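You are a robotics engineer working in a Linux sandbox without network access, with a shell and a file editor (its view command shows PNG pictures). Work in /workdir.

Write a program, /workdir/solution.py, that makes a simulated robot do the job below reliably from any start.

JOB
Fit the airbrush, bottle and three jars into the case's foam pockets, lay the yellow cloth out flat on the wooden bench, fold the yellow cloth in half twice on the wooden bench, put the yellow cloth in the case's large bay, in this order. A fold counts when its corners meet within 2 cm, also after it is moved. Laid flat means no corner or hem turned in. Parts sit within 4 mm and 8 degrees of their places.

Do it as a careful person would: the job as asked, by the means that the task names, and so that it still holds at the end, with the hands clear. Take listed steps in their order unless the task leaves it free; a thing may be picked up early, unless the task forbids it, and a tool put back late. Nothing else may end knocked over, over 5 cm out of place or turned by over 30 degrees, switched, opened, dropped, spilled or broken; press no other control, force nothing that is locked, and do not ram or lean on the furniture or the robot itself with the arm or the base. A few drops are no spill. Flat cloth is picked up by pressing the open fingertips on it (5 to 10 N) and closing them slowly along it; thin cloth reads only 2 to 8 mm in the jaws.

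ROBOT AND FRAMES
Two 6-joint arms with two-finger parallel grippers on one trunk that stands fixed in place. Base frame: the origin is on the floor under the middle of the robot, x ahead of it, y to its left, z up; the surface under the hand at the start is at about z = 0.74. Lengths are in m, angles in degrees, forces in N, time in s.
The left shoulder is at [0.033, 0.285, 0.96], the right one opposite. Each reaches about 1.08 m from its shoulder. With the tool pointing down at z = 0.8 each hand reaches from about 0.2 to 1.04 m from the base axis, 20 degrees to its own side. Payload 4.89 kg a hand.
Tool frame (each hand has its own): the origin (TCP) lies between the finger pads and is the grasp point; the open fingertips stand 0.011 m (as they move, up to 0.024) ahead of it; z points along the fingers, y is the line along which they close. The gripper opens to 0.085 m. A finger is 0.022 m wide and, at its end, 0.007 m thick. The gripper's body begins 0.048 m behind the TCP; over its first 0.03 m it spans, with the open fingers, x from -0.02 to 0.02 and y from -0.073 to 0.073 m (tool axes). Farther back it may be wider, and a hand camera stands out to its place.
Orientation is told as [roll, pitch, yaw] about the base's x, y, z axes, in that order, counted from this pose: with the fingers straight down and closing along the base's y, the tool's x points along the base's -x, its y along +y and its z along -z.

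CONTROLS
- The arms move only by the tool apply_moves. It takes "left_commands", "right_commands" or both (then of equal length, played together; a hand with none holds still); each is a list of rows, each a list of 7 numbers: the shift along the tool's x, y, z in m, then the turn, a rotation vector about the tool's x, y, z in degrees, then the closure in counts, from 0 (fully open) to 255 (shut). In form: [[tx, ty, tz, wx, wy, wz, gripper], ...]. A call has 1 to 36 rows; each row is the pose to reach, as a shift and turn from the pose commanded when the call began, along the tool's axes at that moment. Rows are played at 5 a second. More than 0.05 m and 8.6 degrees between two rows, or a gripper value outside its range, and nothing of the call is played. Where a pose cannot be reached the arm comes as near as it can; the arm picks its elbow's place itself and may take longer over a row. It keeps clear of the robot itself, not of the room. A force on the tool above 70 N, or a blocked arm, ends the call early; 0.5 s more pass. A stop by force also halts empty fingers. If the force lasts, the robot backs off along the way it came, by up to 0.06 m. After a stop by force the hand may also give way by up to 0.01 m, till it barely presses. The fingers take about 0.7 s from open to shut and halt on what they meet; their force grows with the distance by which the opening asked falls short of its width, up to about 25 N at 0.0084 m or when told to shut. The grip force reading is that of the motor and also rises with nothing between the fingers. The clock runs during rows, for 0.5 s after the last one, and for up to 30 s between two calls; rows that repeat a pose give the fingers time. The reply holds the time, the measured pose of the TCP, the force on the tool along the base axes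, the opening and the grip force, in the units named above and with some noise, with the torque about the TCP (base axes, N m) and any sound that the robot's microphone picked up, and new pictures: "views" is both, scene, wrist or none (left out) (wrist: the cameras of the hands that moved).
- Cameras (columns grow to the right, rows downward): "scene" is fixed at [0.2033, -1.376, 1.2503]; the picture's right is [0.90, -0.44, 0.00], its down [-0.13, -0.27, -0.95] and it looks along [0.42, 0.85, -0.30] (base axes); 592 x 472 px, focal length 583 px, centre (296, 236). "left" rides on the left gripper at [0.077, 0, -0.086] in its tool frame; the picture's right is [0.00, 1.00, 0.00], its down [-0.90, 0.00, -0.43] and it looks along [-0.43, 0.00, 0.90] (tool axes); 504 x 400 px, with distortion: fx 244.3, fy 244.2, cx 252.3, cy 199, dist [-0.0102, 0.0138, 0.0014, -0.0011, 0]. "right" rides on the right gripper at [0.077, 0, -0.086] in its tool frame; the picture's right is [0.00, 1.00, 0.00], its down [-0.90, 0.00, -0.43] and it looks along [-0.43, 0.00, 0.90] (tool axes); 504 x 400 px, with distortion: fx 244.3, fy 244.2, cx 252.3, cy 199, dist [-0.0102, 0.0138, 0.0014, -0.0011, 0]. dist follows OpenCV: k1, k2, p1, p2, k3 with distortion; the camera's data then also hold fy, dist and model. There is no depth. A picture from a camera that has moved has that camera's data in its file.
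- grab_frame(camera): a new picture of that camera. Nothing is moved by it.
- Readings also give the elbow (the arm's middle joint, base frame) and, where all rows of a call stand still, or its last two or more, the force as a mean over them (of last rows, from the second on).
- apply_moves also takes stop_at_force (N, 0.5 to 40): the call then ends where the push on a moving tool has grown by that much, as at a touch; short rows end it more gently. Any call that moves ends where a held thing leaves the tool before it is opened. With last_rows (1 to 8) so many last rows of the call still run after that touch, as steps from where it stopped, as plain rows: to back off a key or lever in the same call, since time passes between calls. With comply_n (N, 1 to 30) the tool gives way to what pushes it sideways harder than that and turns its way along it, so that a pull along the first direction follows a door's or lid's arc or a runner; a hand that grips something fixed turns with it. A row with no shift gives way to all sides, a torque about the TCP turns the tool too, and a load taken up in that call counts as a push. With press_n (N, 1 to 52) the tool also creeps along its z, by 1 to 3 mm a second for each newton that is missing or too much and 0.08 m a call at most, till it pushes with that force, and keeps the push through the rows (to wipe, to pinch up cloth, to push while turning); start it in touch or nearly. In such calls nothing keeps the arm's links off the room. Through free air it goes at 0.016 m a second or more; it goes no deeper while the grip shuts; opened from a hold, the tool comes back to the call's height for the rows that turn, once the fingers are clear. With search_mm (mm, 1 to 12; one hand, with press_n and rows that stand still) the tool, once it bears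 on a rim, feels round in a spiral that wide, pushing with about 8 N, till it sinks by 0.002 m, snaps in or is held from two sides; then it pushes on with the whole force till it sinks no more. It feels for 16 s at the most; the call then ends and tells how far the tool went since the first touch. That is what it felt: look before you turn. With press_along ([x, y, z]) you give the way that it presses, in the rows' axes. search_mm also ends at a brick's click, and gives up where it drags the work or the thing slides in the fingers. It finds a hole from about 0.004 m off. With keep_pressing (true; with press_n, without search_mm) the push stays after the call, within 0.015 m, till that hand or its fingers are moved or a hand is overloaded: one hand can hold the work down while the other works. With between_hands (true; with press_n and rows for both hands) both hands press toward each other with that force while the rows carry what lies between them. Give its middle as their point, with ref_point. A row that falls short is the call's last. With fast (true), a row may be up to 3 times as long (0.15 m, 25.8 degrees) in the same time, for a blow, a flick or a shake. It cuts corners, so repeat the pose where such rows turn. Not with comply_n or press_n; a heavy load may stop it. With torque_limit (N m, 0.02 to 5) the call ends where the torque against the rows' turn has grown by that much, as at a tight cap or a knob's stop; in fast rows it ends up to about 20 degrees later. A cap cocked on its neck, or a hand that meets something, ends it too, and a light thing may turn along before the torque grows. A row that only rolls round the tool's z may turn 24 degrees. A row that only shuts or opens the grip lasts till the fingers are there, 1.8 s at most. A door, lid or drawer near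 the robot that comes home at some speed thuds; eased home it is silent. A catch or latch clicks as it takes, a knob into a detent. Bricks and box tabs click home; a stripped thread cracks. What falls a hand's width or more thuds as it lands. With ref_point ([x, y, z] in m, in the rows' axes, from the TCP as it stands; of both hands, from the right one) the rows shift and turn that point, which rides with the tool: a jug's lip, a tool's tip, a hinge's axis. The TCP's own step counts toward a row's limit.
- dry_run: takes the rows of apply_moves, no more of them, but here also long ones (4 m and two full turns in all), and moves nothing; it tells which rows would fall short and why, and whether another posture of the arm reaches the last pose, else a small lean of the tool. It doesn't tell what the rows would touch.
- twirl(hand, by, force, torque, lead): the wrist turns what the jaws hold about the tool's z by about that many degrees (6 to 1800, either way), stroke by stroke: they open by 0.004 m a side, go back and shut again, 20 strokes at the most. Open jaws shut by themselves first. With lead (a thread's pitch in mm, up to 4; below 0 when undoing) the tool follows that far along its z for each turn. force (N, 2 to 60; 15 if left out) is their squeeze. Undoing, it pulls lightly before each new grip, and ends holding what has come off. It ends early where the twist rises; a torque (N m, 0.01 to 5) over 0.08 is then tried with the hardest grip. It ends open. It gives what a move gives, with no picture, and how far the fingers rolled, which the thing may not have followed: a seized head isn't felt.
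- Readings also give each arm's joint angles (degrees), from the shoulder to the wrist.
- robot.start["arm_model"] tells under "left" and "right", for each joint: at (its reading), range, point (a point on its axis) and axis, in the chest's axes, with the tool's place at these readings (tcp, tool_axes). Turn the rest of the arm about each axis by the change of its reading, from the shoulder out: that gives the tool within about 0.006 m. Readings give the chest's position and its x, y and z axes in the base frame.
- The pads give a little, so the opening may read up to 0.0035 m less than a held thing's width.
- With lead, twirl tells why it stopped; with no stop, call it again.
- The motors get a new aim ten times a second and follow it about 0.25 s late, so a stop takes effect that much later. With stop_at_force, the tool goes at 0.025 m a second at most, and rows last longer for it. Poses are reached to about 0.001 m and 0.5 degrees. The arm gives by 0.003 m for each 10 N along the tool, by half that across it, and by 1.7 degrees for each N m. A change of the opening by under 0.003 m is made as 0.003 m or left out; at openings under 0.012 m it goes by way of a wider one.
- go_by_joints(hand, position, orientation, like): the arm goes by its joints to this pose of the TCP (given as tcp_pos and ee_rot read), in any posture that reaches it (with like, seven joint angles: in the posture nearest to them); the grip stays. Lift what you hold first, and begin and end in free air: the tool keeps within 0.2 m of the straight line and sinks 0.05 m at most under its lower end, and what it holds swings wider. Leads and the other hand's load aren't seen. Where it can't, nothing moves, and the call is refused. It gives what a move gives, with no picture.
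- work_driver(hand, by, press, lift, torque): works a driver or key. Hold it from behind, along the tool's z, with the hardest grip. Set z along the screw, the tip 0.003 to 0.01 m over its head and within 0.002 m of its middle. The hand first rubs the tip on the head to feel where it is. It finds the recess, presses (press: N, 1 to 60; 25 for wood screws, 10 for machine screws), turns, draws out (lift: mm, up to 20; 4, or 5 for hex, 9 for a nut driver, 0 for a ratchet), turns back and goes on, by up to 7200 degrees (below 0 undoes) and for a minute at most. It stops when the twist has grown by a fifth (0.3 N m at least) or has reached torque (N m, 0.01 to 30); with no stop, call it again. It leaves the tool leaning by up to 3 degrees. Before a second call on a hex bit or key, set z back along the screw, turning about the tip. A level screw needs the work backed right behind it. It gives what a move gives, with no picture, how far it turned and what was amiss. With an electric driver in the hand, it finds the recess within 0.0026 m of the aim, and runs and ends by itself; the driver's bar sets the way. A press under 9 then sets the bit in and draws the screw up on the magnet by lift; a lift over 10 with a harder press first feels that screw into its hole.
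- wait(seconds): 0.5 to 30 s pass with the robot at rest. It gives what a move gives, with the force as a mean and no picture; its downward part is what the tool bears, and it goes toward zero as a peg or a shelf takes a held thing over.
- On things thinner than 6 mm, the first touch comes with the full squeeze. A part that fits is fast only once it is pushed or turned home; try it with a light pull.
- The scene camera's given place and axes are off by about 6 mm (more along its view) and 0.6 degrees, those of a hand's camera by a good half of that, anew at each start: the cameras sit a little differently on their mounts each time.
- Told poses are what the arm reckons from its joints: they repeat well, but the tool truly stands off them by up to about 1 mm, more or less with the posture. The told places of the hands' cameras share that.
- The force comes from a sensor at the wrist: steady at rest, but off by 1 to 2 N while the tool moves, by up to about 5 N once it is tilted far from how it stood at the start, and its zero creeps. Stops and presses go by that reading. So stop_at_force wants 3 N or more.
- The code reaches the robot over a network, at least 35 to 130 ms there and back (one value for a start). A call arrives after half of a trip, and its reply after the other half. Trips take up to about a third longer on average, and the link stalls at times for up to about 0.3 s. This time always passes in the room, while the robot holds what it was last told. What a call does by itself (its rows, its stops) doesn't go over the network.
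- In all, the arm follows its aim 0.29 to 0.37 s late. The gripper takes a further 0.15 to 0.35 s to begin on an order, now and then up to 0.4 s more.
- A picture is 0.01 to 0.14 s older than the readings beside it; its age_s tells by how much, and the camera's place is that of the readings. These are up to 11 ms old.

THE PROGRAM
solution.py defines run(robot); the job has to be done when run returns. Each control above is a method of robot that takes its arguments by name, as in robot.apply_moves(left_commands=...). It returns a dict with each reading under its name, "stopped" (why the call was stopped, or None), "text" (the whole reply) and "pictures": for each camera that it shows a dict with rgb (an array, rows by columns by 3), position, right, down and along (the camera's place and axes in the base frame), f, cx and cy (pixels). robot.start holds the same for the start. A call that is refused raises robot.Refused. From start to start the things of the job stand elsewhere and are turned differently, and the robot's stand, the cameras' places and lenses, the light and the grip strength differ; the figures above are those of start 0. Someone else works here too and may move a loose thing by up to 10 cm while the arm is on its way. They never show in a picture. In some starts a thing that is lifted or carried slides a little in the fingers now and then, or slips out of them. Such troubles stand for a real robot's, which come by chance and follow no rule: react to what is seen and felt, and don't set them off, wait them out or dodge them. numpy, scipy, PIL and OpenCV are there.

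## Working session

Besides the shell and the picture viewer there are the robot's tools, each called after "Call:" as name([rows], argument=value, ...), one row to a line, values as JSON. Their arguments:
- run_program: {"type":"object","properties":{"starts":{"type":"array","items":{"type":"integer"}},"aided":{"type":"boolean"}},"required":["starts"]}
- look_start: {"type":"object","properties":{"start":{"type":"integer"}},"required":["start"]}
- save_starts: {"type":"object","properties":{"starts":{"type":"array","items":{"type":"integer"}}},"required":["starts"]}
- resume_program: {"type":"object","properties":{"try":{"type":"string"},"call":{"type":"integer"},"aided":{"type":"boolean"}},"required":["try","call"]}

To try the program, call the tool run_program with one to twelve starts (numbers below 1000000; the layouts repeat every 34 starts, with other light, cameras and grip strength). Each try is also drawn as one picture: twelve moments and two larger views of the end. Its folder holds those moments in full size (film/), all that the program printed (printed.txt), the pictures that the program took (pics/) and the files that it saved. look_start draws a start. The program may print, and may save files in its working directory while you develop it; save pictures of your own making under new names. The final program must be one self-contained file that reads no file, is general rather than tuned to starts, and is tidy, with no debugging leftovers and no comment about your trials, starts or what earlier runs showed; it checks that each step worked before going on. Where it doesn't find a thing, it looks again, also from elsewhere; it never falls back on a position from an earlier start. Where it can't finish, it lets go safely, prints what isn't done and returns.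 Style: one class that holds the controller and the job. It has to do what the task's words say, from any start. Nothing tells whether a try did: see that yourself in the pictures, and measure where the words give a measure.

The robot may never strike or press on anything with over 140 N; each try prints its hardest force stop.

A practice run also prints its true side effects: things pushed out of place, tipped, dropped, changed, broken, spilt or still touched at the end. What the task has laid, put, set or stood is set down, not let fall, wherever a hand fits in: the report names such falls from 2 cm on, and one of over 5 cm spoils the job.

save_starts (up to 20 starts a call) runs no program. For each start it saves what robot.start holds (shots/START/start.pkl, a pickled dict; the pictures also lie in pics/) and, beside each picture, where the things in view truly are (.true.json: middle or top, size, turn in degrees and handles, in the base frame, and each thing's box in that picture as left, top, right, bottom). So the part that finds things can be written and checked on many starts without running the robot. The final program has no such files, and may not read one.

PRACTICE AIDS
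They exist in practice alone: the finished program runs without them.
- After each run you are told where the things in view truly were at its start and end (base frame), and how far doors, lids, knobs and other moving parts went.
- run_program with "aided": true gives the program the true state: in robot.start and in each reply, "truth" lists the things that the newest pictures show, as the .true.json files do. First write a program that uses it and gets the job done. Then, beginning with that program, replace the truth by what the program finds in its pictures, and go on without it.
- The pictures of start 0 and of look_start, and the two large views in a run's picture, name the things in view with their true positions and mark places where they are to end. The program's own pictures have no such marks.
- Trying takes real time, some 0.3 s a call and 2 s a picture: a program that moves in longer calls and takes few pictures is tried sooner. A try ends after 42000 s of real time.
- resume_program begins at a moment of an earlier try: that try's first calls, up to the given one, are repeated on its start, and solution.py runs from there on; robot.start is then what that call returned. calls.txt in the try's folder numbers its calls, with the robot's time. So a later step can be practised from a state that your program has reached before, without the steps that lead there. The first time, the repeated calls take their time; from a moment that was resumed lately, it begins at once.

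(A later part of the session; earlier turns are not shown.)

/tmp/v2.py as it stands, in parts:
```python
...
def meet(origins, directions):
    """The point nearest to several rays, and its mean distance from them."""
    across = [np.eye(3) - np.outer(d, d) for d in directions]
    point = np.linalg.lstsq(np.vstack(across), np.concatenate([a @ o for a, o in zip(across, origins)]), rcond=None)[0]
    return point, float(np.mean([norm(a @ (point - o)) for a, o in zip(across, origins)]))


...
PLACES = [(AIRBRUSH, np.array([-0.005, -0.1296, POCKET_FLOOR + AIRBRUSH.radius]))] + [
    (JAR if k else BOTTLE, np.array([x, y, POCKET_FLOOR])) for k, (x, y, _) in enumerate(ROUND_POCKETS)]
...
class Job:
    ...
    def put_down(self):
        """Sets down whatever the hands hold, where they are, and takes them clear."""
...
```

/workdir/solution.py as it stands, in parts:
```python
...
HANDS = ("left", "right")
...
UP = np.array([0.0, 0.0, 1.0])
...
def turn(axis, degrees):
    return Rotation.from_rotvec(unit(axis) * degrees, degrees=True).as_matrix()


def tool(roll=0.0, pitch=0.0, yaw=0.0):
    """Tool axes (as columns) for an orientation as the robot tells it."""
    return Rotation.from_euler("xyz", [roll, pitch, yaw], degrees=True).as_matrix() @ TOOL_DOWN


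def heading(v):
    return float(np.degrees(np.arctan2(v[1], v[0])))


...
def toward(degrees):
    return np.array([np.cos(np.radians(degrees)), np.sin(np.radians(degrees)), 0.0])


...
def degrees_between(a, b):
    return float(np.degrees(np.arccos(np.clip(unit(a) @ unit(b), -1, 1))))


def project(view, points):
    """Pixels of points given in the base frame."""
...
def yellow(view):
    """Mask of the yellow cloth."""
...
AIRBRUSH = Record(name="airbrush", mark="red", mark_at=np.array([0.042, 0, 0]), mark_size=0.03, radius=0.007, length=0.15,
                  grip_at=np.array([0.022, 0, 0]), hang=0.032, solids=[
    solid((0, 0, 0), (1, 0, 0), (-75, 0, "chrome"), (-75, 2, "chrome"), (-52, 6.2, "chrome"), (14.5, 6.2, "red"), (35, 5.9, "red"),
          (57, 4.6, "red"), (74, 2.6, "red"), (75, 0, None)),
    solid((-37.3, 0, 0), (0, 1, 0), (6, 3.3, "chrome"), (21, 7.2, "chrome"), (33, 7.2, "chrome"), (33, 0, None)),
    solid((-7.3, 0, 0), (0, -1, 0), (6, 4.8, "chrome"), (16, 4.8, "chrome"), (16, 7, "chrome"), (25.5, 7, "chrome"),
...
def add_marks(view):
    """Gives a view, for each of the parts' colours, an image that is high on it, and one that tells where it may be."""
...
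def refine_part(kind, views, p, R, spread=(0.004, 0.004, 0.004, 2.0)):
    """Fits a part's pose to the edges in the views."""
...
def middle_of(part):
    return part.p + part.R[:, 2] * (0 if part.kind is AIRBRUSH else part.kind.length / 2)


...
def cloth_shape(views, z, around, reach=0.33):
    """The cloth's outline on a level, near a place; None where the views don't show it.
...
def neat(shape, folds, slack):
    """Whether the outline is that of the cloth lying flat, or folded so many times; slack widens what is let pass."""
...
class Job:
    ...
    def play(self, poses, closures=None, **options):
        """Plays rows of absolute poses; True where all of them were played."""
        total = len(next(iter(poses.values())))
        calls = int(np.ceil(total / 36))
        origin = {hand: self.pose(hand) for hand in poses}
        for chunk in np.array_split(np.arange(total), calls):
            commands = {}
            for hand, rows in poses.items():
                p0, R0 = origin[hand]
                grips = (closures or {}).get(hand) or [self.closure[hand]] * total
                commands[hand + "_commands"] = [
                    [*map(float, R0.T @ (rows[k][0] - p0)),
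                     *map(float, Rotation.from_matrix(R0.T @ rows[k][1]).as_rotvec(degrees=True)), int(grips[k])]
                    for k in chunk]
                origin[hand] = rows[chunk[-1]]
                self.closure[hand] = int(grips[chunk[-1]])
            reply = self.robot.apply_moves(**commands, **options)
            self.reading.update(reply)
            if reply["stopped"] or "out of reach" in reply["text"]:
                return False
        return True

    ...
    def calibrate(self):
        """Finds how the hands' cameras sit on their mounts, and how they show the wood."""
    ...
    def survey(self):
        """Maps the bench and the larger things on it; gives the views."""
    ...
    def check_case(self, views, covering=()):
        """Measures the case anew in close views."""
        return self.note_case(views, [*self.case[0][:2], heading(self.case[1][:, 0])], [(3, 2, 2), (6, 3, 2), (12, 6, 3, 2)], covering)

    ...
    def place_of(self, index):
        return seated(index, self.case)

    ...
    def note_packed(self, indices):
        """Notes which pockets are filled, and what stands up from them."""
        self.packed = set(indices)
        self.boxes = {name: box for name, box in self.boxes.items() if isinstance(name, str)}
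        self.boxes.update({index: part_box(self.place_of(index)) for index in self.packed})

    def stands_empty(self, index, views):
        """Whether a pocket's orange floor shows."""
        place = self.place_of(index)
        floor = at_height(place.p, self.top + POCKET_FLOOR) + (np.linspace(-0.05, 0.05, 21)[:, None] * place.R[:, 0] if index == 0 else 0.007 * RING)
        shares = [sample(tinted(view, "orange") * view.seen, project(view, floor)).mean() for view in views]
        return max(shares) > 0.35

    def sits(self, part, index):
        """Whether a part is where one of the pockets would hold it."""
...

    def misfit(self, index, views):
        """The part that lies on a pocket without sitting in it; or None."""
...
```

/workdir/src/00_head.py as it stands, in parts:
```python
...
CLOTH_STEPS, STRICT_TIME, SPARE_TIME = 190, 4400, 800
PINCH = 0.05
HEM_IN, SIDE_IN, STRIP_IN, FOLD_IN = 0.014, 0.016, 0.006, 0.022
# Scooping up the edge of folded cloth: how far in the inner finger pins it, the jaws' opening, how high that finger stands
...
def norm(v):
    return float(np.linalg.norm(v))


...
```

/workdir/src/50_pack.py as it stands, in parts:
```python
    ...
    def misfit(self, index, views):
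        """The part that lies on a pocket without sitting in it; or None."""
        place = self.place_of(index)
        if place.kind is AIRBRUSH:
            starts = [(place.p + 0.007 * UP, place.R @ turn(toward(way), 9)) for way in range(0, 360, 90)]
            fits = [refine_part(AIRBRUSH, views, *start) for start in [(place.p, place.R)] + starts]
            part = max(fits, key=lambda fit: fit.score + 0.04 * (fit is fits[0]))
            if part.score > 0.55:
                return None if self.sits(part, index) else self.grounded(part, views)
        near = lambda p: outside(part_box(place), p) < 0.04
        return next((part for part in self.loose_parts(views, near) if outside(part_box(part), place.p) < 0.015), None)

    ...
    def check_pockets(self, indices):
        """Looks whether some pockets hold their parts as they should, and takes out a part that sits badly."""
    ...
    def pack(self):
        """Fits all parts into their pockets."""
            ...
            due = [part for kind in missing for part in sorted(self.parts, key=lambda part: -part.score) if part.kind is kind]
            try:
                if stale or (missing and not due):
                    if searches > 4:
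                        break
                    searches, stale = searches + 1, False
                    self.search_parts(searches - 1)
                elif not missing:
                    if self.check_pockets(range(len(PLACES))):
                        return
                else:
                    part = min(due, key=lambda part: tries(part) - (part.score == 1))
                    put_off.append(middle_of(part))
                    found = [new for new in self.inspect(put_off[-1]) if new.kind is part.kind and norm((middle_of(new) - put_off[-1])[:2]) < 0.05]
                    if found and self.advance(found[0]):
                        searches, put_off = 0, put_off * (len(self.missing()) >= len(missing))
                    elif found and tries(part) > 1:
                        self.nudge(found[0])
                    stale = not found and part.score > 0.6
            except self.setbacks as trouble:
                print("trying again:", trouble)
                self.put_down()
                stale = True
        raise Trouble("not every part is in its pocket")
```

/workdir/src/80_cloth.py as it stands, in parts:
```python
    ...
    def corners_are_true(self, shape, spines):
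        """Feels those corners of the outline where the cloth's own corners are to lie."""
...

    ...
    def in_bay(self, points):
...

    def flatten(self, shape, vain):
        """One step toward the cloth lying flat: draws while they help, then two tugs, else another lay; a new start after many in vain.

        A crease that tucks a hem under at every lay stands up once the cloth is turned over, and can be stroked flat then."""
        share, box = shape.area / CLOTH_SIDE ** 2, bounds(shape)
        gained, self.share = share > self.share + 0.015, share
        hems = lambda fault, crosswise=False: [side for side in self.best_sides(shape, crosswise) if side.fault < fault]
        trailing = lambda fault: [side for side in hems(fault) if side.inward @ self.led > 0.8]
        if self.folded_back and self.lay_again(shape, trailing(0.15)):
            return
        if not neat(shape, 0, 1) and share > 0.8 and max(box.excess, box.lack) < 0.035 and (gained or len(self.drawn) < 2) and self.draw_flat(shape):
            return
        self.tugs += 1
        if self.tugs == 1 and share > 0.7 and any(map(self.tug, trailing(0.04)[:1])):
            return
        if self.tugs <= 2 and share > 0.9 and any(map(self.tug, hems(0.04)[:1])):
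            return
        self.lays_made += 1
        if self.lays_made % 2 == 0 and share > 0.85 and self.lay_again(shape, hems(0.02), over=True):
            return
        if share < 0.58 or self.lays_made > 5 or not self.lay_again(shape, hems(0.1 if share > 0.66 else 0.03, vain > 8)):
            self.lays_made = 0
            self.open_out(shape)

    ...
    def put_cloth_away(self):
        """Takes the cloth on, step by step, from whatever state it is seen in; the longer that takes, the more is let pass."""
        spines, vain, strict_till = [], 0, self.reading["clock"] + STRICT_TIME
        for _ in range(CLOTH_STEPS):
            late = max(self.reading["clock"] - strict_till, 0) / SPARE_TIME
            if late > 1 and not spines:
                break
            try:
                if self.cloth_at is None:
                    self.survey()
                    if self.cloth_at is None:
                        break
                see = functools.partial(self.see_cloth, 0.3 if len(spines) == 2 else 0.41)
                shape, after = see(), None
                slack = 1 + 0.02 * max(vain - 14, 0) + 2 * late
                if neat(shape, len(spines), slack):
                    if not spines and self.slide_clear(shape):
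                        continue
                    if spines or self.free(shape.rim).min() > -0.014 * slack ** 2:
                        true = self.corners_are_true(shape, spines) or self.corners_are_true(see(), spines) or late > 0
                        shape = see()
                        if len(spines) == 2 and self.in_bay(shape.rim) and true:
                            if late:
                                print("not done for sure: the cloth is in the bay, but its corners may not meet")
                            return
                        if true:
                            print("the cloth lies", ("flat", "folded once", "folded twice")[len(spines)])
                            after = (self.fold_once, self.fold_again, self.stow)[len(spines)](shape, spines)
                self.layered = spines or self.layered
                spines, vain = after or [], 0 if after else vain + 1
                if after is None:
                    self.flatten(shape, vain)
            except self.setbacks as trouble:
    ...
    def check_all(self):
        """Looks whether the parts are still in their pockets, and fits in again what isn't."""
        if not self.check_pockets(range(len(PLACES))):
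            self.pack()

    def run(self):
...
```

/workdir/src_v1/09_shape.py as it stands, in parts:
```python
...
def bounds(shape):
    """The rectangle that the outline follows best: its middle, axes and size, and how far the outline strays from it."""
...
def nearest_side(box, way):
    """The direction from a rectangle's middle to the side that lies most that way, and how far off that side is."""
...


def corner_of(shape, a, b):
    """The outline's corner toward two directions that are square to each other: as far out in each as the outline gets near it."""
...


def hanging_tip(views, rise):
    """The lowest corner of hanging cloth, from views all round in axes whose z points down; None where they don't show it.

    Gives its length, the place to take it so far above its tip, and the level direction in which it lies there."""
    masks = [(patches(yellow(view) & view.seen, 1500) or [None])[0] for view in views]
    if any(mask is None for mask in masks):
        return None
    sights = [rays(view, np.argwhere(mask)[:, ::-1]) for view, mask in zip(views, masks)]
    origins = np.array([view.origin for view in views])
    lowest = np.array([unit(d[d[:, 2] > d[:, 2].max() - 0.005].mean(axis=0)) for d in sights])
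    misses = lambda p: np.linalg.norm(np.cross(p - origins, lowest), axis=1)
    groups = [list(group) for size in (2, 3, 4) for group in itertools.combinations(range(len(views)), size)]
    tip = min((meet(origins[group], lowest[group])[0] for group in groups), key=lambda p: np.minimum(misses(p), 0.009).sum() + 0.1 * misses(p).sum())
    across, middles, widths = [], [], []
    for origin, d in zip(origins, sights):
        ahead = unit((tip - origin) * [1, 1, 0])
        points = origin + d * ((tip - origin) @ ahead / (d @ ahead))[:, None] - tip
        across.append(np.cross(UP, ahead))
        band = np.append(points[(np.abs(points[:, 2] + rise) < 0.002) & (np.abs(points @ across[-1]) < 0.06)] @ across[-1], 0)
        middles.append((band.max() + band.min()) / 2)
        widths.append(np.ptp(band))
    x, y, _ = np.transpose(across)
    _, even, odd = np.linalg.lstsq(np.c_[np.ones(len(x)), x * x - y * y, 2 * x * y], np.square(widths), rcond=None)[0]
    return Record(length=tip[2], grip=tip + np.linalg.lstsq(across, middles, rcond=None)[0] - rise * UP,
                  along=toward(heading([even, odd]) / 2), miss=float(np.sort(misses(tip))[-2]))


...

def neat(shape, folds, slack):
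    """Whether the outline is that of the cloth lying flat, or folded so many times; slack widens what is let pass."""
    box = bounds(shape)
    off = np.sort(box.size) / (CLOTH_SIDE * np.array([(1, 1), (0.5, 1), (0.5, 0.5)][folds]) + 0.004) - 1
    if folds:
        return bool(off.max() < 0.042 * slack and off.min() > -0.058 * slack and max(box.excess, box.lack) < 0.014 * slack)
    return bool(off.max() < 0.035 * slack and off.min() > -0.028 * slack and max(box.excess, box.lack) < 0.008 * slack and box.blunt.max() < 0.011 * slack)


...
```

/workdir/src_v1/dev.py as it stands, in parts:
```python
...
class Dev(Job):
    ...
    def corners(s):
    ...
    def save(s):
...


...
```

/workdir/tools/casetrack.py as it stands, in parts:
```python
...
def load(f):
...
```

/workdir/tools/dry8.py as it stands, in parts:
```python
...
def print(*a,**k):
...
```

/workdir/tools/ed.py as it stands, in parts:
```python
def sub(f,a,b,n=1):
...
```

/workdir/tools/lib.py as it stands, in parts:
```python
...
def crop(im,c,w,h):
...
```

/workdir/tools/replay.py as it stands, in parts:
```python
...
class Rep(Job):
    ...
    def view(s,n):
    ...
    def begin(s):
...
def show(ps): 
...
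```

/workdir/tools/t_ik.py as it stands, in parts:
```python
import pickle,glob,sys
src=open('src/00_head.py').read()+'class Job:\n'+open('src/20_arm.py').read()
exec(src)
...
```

```bash
cd /workdir; rm -f v/a.png; python3 tools/mont.py 3 1 070_start312:1554,1557,1560,1563,1567,1545; cat > /tmp/r312.py <<'EOF'
exec(open('tools/replay.py').read())
j=Rep('070_start312',312); j.begin(); j.note_packed(range(5))
for pair in ((1554,1557),(1560,1563)):
    j.case=(np.array([.675,-.252,j.top]),turn(UP,-173)); V=[add_marks(j.view(n)) for n in pair]
    print(pair,j.check_case(V),j.case[0].round(4),heading(j.case[1][:,0]),[j.stands_empty(i,V) for i in range(5)])
    place=j.place_of(0)
    starts=[(place.p+0.007*UP,place.R@turn(toward(w),9)) for w in range(0,360,90)]
    for st in [(place.p,place.R)]+starts:
        f=refine_part(AIRBRUSH,V,*st); print('   %.2f'%f.score,np.round(1000*(middle_of(f)-middle_of(place))@place.R,1),round(degrees_between(f.R[:,0],place.R[:,0]),1),round(degrees_between(f.R[:,2],UP)),j.sits(f,0))
    m=j.misfit(0,V); show([m] if m else [])
    for i in range(1,5):
        m=j.misfit(i,V); print(i,end=' '); show([m] if m else [])
    print()
EOF
SRC=solution.py timeout 200 python3 /tmp/r312.py
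```

```text
(1554, 1557) True [ 0.676  -0.2515  0.74  ] -173.3949033451383 [np.False_, np.False_, np.False_, np.False_, np.False_]
   0.78 [0.6 1.7 1.3] 1.3 1 True
   0.45 [ 0.8 -0.1  4.3] 1.6 8 True
   0.79 [-0.2 -1.   0.1] 7.3 7 False
   0.60 [0.8 0.6 5.3] 1.0 8 True
   0.44 [-0.3  0.   4.2] 9.7 9 False
1 2 3 4 
(1560, 1563) True [ 0.6758 -0.2518  0.74  ] -173.38568743440734 [np.False_, np.False_, np.False_, np.False_, np.False_]
   0.79 [0.3 0.1 0.3] 0.8 1 True
   0.65 [0.5 0.4 4.7] 2.6 8 True
   0.83 [-0.5 -0.1 -1. ] 7.5 8 False
   0.67 [0.3 0.2 3.3] 1.7 8 True
   0.65 [0.9 0.7 5.6] 6.4 6 True
1 2 3 4 
```

View /workdir/v/a.png

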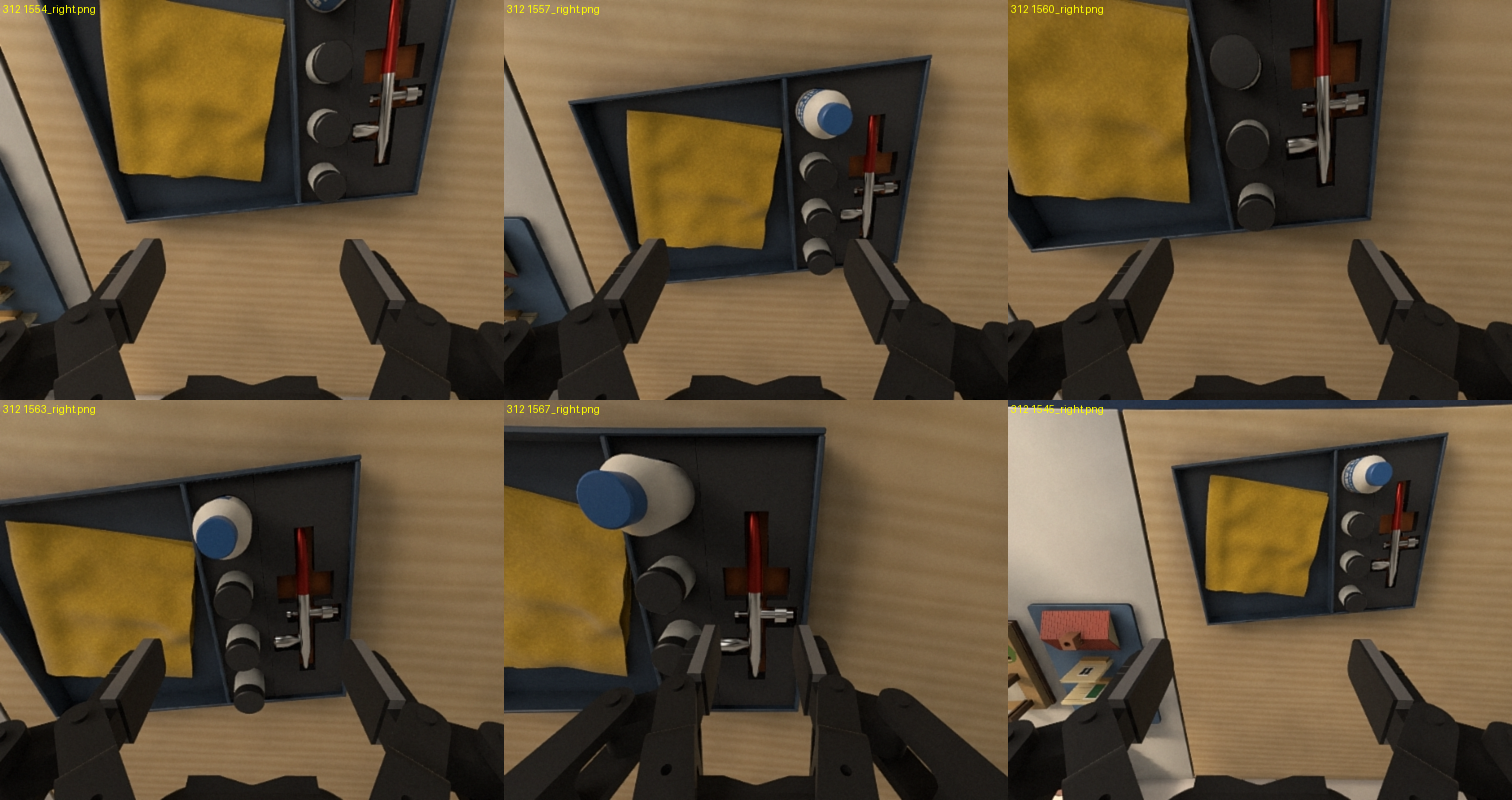

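```bash
cd /workdir; cat > /tmp/e5.py <<'EOF'
exec(open('tools/ed.py').read())
f='src/50_pack.py'
sub(f,'''            part = max(fits, key=lambda fit: fit.score + 0.04 * (fit is fits[0]))
''','''            through_floor = lambda fit: fit.p[2] - 0.07 * abs(fit.R[2, 0]) < place.p[2] - 0.005
            part = max(fits, key=lambda fit: fit.score + 0.04 * (fit is fits[0]) - 0.15 * through_floor(fit))
''',1)
f='src/80_cloth.py'
sub(f,'''        if not self.check_pockets(range(len(PLACES))):
            self.pack()
''','''        try:
            if self.check_pockets(range(len(PLACES))):
                return
        except self.setbacks as trouble:
            print("trying again:", trouble)
            self.put_down()
        self.pack()
''',1)
sub(f,'''                        true = self.corners_are_true(shape, spines) or self.corners_are_true(see(), spines) or late > 0
                        shape = see()
                        if len(spines) == 2 and self.in_bay(shape.rim) and true:
''','''                        true = self.corners_are_true(shape, spines) or self.corners_are_true(see(), spines)
                        shape = see()
                        stowed = len(spines) == 2 and self.in_bay(shape.rim)
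                        true = late > 0 or true and not (stowed and notch(shape, spines) > 0.01)
                        if stowed and true:
''',1)
sub('src/09_shape.py','''def hanging_tip(''','''def notch(shape, spines):
    """How deep a step the outline of the twice folded cloth has where its corners are to meet."""
    corner = corner_of(shape, *(nearest_side(bounds(shape), -spine)[0] for spine in spines))
    return np.linalg.norm((shape.rim - corner)[:, :2], axis=1).min()


def hanging_tip(''',1)
EOF
python3 /tmp/e5.py; python3 tools/build.py; grep -n "def middle_of" -A3 src/*.py | cut -c1-200
cat > /tmp/story.py <<'EOF'
import sys,glob,os,json,numpy as np
from PIL import Image,ImageDraw
run=sys.argv[1]; T=[]
fs=sorted((int(os.path.basename(f).split('_')[0]),f) for f in glob.glob(f'runs/{run}/pics/*.json'))
for n,f in fs:
    if n<int(sys.argv[2]) or n>int(sys.argv[3]) or 'scene' in f: continue
    d=json.load(open(f)); z=d['position'][2]
    if not 1.06<z<1.27 or d['along'][2]>-.6: continue
    im=Image.open(f[:-5]+'.png').convert('RGB'); a=np.array(im).astype(float)
    m=(a[...,2]<0.4*a[...,0])&(a[...,0]>60)&(a[...,1]>.6*a[...,0])
    if m.sum()<2000: continue
    y,x=np.median(np.argwhere(m),axis=0).astype(int); c=im.crop((x-125,y-125,x+125,y+125)).resize((150,150),Image.LANCZOS); ImageDraw.Draw(c).text((2,2),str(n),fill='white'); T.append(c)
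c=13; T=T[:130]; im=Image.new('RGB',(150*c,150*((len(T)+c-1)//c)))
for k,t in enumerate(T): im.paste(t,(k%c*150,k//c*150))
im.save('v/a.png'); print(len(T))
EOF
rm -f v/a.png; timeout 100 python3 /tmp/story.py 070_start303 380 3000
```

```text
src/09_parts.py:177:def middle_of(part):
src/09_parts.py-178-    return part.p + part.R[:, 2] * (0 if part.kind is AIRBRUSH else part.kind.length / 2)
src/09_parts.py-179-
src/09_parts.py-180-
130
```

View /workdir/v/a.png

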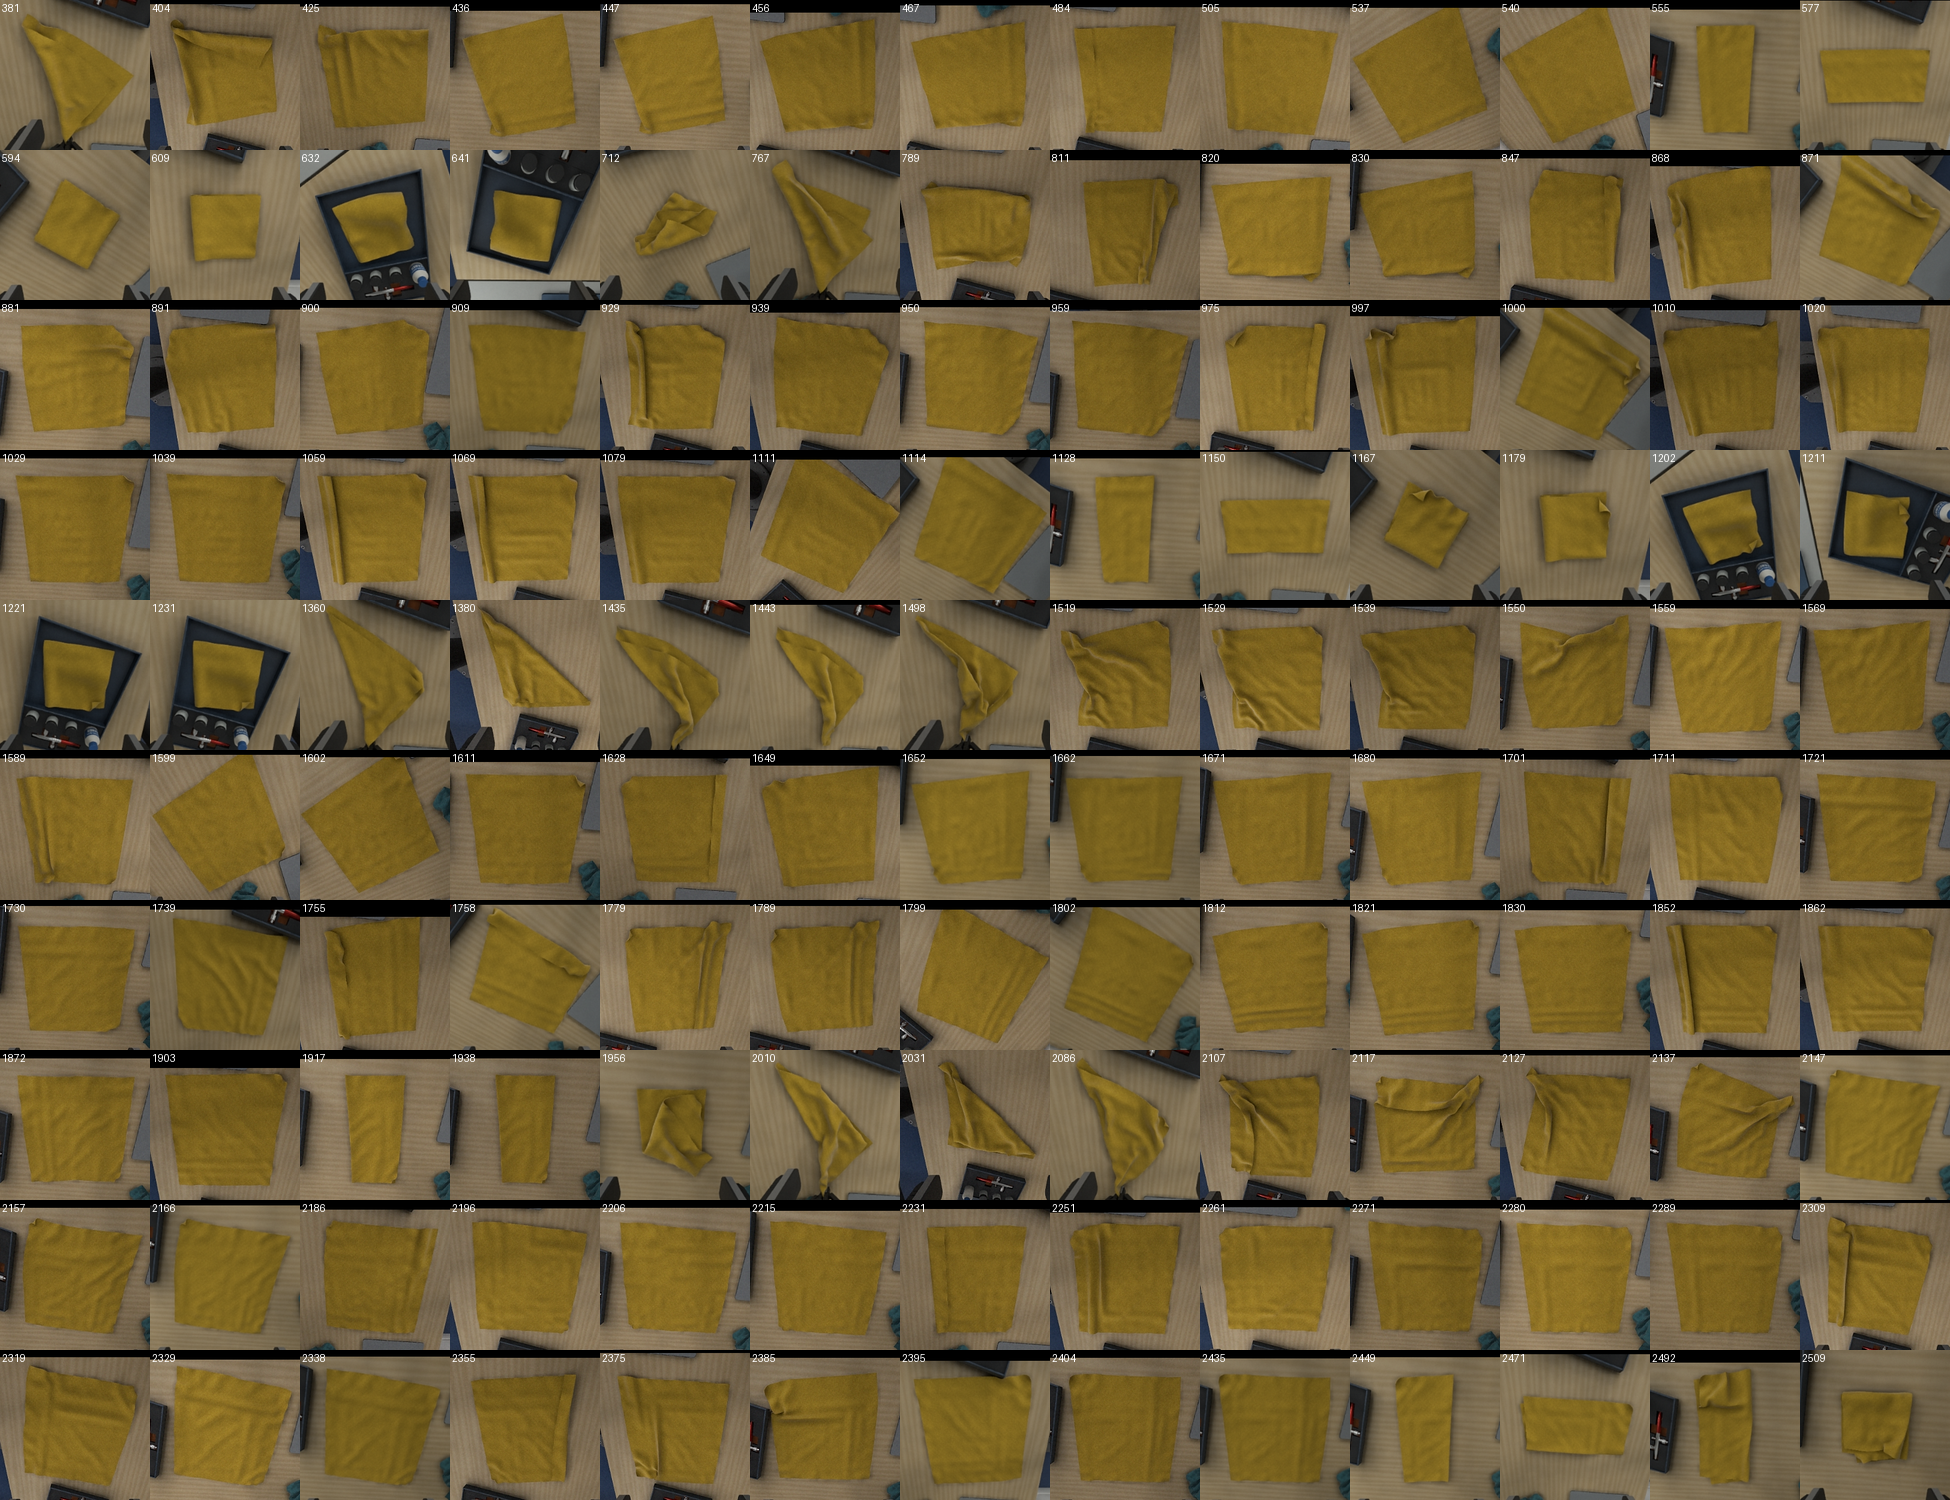

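```bash
cd /workdir; cat > /tmp/shp.py <<'EOF'
exec(open('tools/replay.py').read())
for spec in sys.argv[1:]:
    s,ns=spec.split(':'); j=Rep(f'070_start{s}',int(s)); j.start_pose={h:(np.array(j.robot.start[h+'_tcp_pos']),tool(*j.robot.start[h+'_ee_rot'])) for h in HANDS}
    j.calibrate(); j.survey(); top=j.top
    for n in ns.split(','):
        n,folds,z=(list(map(int,n.split('/')))+[2,6])[:3] if '/' not in n else list(map(int,n.split('/')))
        v=j.view(n); px=np.median(np.argwhere(yellow(v)>.5),axis=0)[::-1]
        g=np.stack(np.mgrid[0.2:1.1:.005,-.7:.7:.005,0:1],-1)[:,:,0].reshape(-1,3)+[0,0,top]
        at=g[np.argmin(np.linalg.norm(project(v,g)-px,axis=1))]
        sh=cloth_shape([v],top+z/1000,at); b=bounds(sh)
        print(s,n,'size',np.round(1000*b.size),'ex %.0f lack %.0f'%(1000*b.excess,1000*b.lack),np.round(1000*b.blunt),'neat',neat(sh,folds,1),'notch',[round(1000*notch(sh,[p*b.axes[:,0],q*b.axes[:,1]])) for p in(1,-1) for q in(1,-1)])
EOF
SRC=solution.py timeout 100 python3 /tmp/shp.py 303:609/2/2,632,641,1211,1231 315:792; timeout 100 python3 /tmp/story.py 070_start309 380 3000; cp v/a.png v/b.png; timeout 60 python3 tools/crop.py 5 070_start303:594,609,632,641,1231; ls runs/070_start303/pics/*.png | xargs -n1 basename | sort -n | awk -F_ '$1>600 && $1<720' | tr '\n' ' '
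```

```text
303 609 size [172. 167.] ex 8 lack 3 [1. 5. 4. 4.] neat True notch [5, 5, 3, 4]
303 632 size [166. 165.] ex 7 lack 16 [ 7. 20.  1. 10.] neat False notch [3, 8, 7, 8]
303 641 size [168. 165.] ex 6 lack 15 [ 3. 18.  1.  5.] neat False notch [4, 7, 6, 5]
303 1211 size [166. 162.] ex 5 lack 7 [6. 6. 3. 3.] neat True notch [6, 4, 3, 3]
303 1231 size [168. 169.] ex 3 lack 11 [11.  6.  0.  8.] neat True notch [4, 3, 5, 3]
315 792 size [174. 169.] ex 5 lack 8 [ 5.  4.  3. 11.] neat True notch [8, 4, 11, 4]
130
609_right.png 612_right.png 615_right.png 632_right.png 641_right.png 653_left.png 656_left.png 659_left.png 663_left.png 674_right.png 677_right.png 680_right.png 683_right.png 695_left.png 698_left.png 701_left.png 704_left.png 712_right.png 
```

View /workdir/v/a.png

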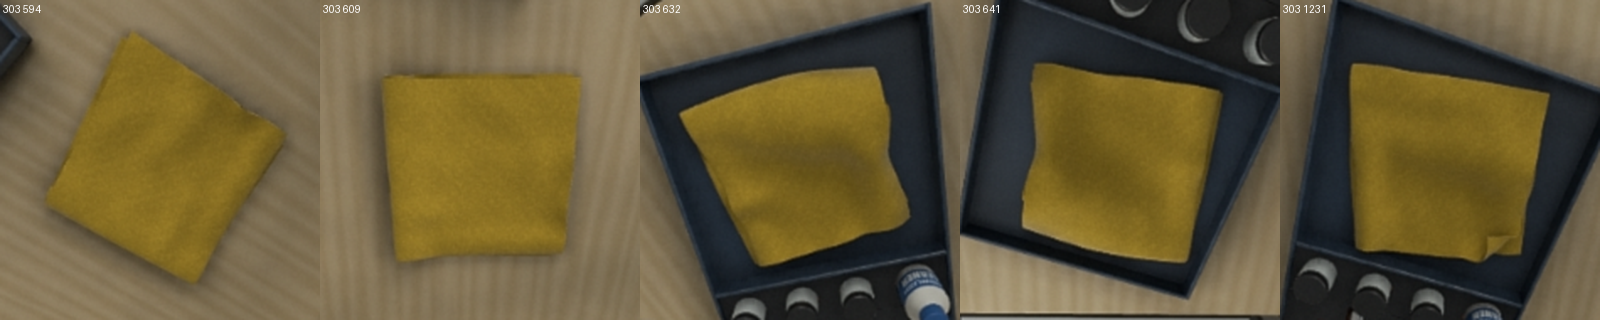

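View /workdir/v/b.png

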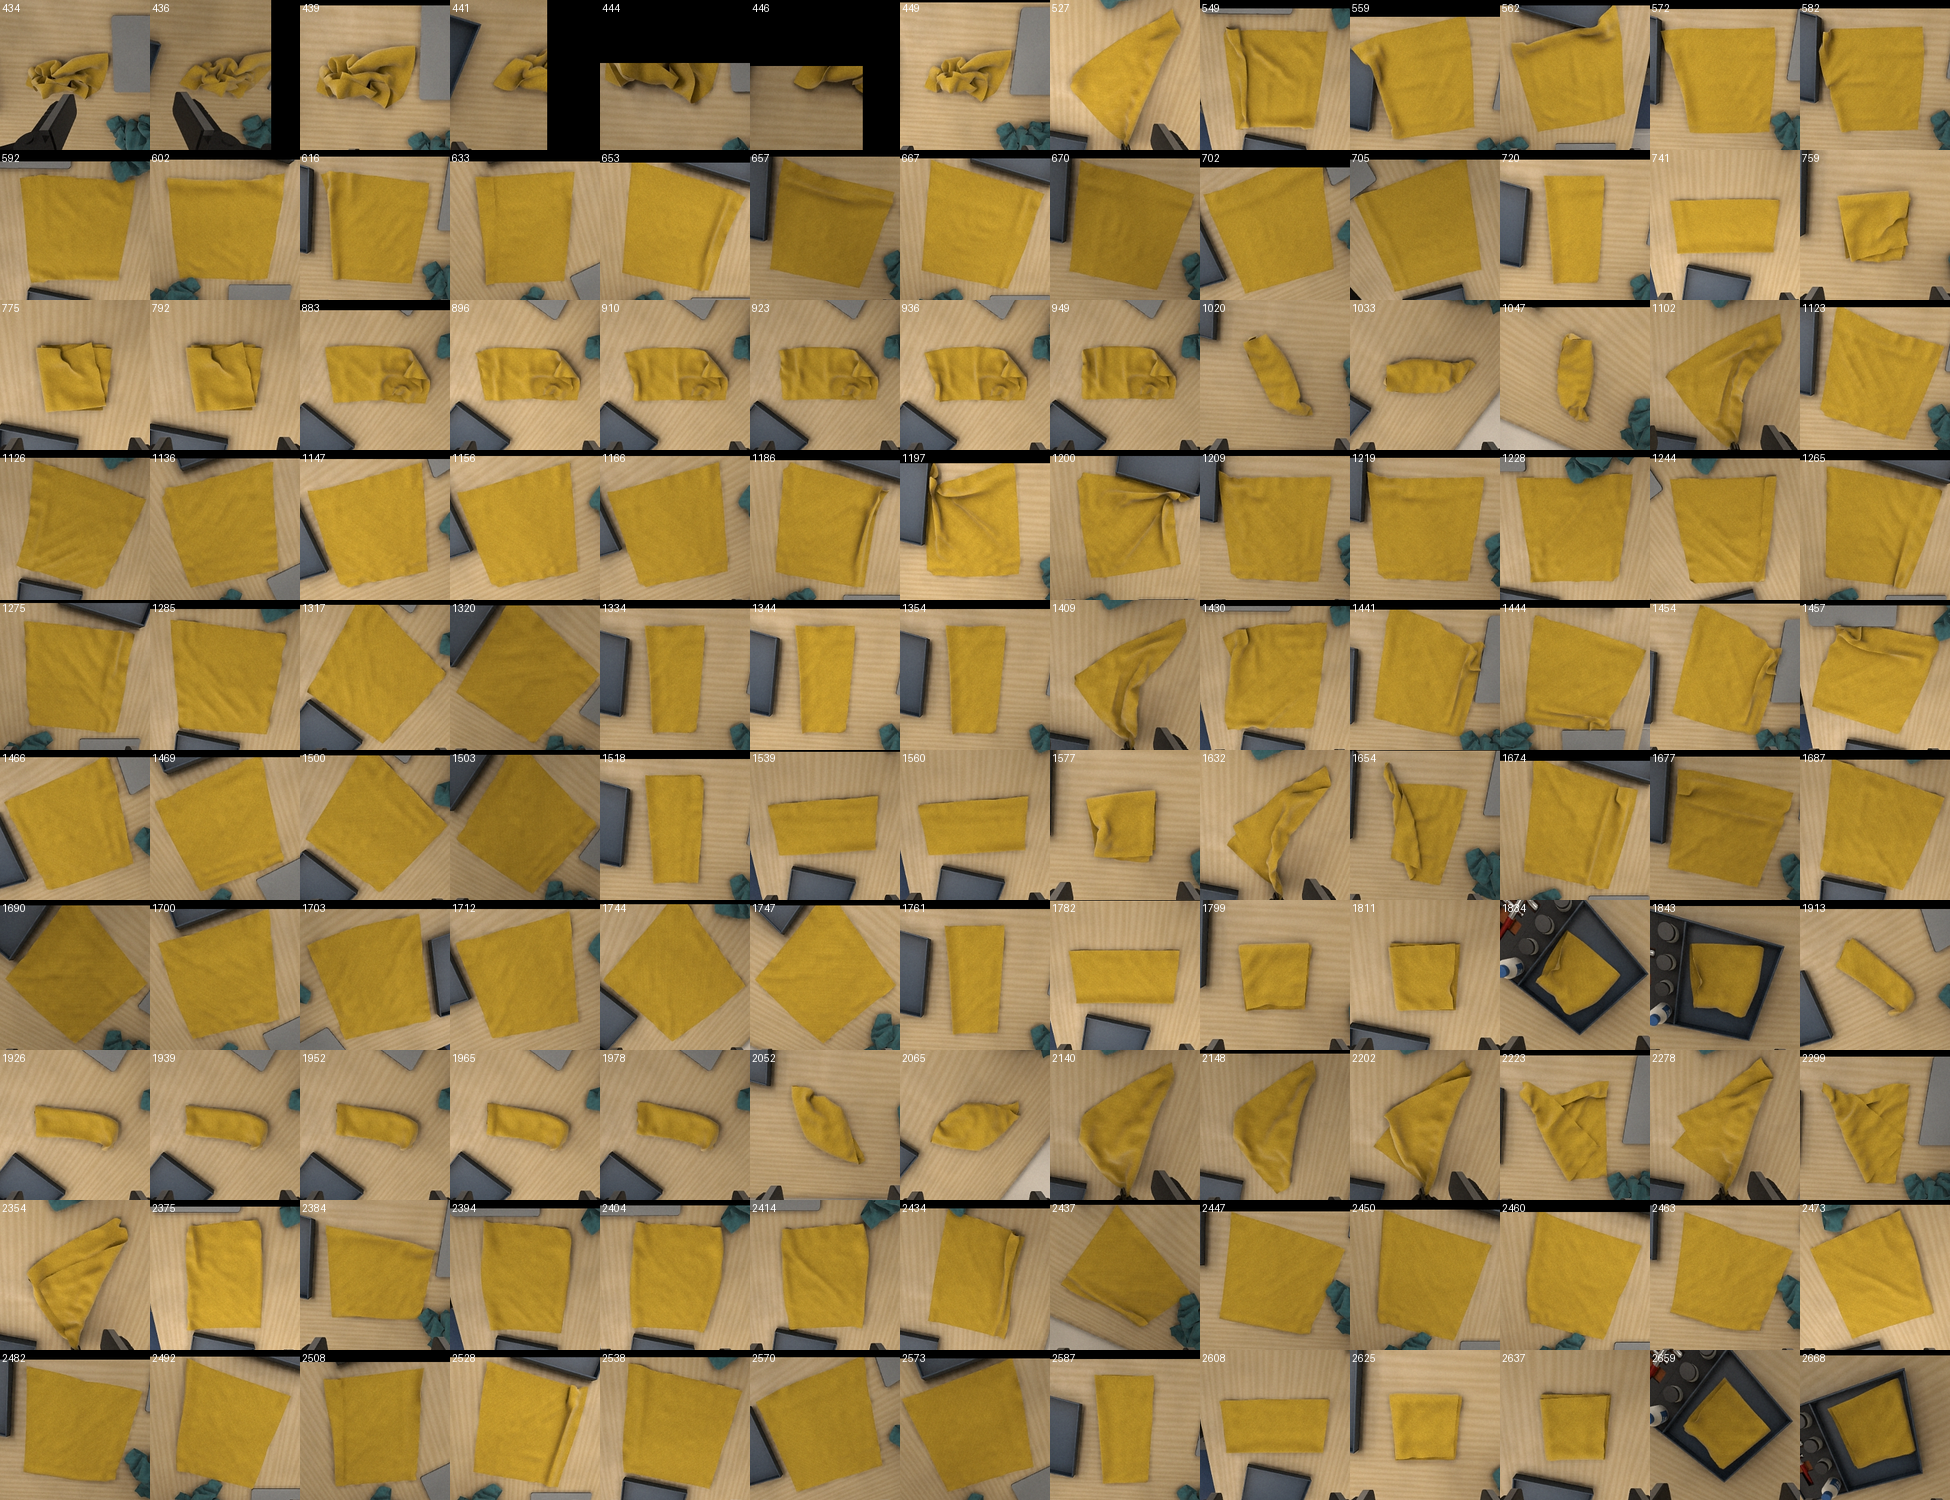

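```bash
cd /workdir; cat > /tmp/e6.py <<'EOF'
exec(open('tools/ed.py').read())
sub('src/09_shape.py','''def neat(shape, folds, slack):
    """Whether the outline is that of the cloth lying flat, or folded so many times; slack widens what is let pass."""
''','''def neat(shape, folds, slack, curl):
    """Whether the outline is that of the cloth lying flat, or folded so many times.

    Slack widens what is let pass; curl is how far the outline of folded cloth may fall short of its rectangle."""
''',1)
sub('src/09_shape.py','''off.min() > -0.058 * slack and max(box.excess, box.lack) < 0.014 * slack)''','''off.min() > -0.058 * slack and box.excess < 0.014 * slack and box.lack < curl * slack)''',1)
f='src/80_cloth.py'
sub(f,'''                if neat(shape, len(spines), slack):
''','''                if neat(shape, len(spines), slack, 0.021 if stowed(shape) else 0.014):
''',1)
sub(f,'''                        stowed = len(spines) == 2 and self.in_bay(shape.rim)
                        true = late > 0 or true and not (stowed and notch(shape, spines) > 0.01)
                        if stowed and true:
''','''                        true = late > 0 or true and not (stowed(shape) and notch(shape, spines) > 0.01)
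                        if stowed(shape) and true:
''',1)
sub(f,'''        for _ in range(CLOTH_STEPS):
''','''        stowed = lambda shape: len(spines) == 2 and self.in_bay(shape.rim)
        for _ in range(CLOTH_STEPS):
''',1)
sub(f,'''not neat(shape, 0, 1) and''','''not neat(shape, 0, 1) and''',1)
sub('src/09_shape.py','def neat(shape, folds, slack, curl):','def neat(shape, folds, slack, curl=FOLD_SLIP):',1)
sub('src/09_shape.py','box.excess < 0.014 * slack and','box.excess < FOLD_SLIP * slack and',1)
sub(f,'0.021 if stowed(shape) else 0.014)','STOWED_CURL if stowed(shape) else FOLD_SLIP)',1)
sub(f,'notch(shape, spines) > 0.01)','notch(shape, spines) > DEEPEST_NOTCH)',1)
sub('src/00_head.py','''PINCH = 0.05
''','''# What is let pass in the outline of folded cloth: straying from its rectangle, a curl once it is stowed, and a step at its corners.
FOLD_SLIP, STOWED_CURL, DEEPEST_NOTCH = 0.014, 0.021, 0.01
PINCH = 0.05
''',1)
EOF
python3 /tmp/e6.py; python3 tools/build.py; grep -n "neat(" solution.py | cut -c1-150; ls -t exp | head -3; cat exp/$(ls -t exp | head -1); awk '$2>425 && $2<470' runs/070_start318/calls.txt | tr '\n' ';' | sed 's/apply_moves/m/g; s/ s / /g'; ls runs/070_start318/pics/*.png | xargs -n1 basename | sort -n | awk -F_ '$1>330 && $1<420' | tr '\n' ' '
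```

```text
867:def neat(shape, folds, slack, curl=FOLD_SLIP):
2530:        if not neat(shape, 0, 1) and share > 0.8 and max(box.excess, box.lack) < 0.035 and (gained or len(self.drawn) < 2) and self.draw_flat(sha
2568:                if neat(shape, len(spines), slack, STOWED_CURL if stowed(shape) else FOLD_SLIP):
c8.py
r8.py
q117.txt
import traceback
_neat = neat
def neat(shape, folds, slack):
    seen, t = _neat(shape, folds, slack), JOB.state()
    good = bool(t) and [np.abs(t.sides - .33).max() < .009 and np.abs(t.diag - .4667).max() < .016, t.pairs.max() < .02, t.spread < .025][folds]
    say('NEAT', folds, round(slack, 2), 'seen', seen, 'true', good)
    return seen
_cat = Dev.corners_are_true
def corners_are_true(s, shape, spines):
    ok = _cat(s, shape, spines); second = getattr(s, 'failed', False); s.failed = not ok and not second; t = s.state()
    good = bool(t) and [np.abs(t.sides - .33).max() < .009, t.pairs.max() < .013, t.spread < .017][len(spines)]
    say('FELT', len(spines), 'second' if second else 'first', ok, 'good', good)
    return ok
Dev.corners_are_true = corners_are_true
def experiment(j):
    global JOB; JOB = j; j.limit = 9000
    j.calibrate()
    try: j.pack()
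    except Trouble as t:
        print('pack failed', t); j.put_down()
        for k, part in enumerate(j.parts): j.boxes[f'part{k}'] = part_box(part)
    print('packed', round(j.reading['clock']), round(time.time() - j.t0))
    for k in range(3):
        try:
            if k == 0: j.make_room()
            j.put_cloth_away(); break
        except (SystemError, Trouble): raise
        except Exception: say(traceback.format_exc()); print('bug'); j.put_down()
    t = j.state(); print('stowed', round(j.reading['clock']), round(time.time() - j.t0), t and mm(t.spread))
    try: j.put_case_back(); j.check_all()
    except Trouble as t: print('check', t)
    j.put_down(); j.travel(j.others_parked({}), brisk=True)
256 431.9 m;257 433.8 m;258 434.9 wait;259 437.1 m;260 438.4 m;261 440.1 m;262 441.2 wait;263 441.3 grab_frame;264 443.4 m;265 444.5 wait;266 444.6 grab_frame;267 450.2 m;268 451.3 m;269 452.4 wait;270 452.5 grab_frame;271 454.7 m;272 455.8 wait;273 455.9 grab_frame;274 457.7 m;275 459.5 m;276 460.6 m;277 461.7 wait;278 461.8 grab_frame;279 463.9 m;280 465.0 wait;281 465.1 grab_frame;282 467.0 m;283 468.5 m;284 469.6 m;332_left.png 335_left.png 340_left.png 343_left.png 348_left.png 351_left.png 357_left.png 360_left.png 365_left.png 368_left.png 373_left.png 376_left.png 382_left.png 385_left.png 390_left.png 393_left.png 398_left.png 401_left.png 406_left.png 410_left.png 415_left.png 418_left.png 
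```

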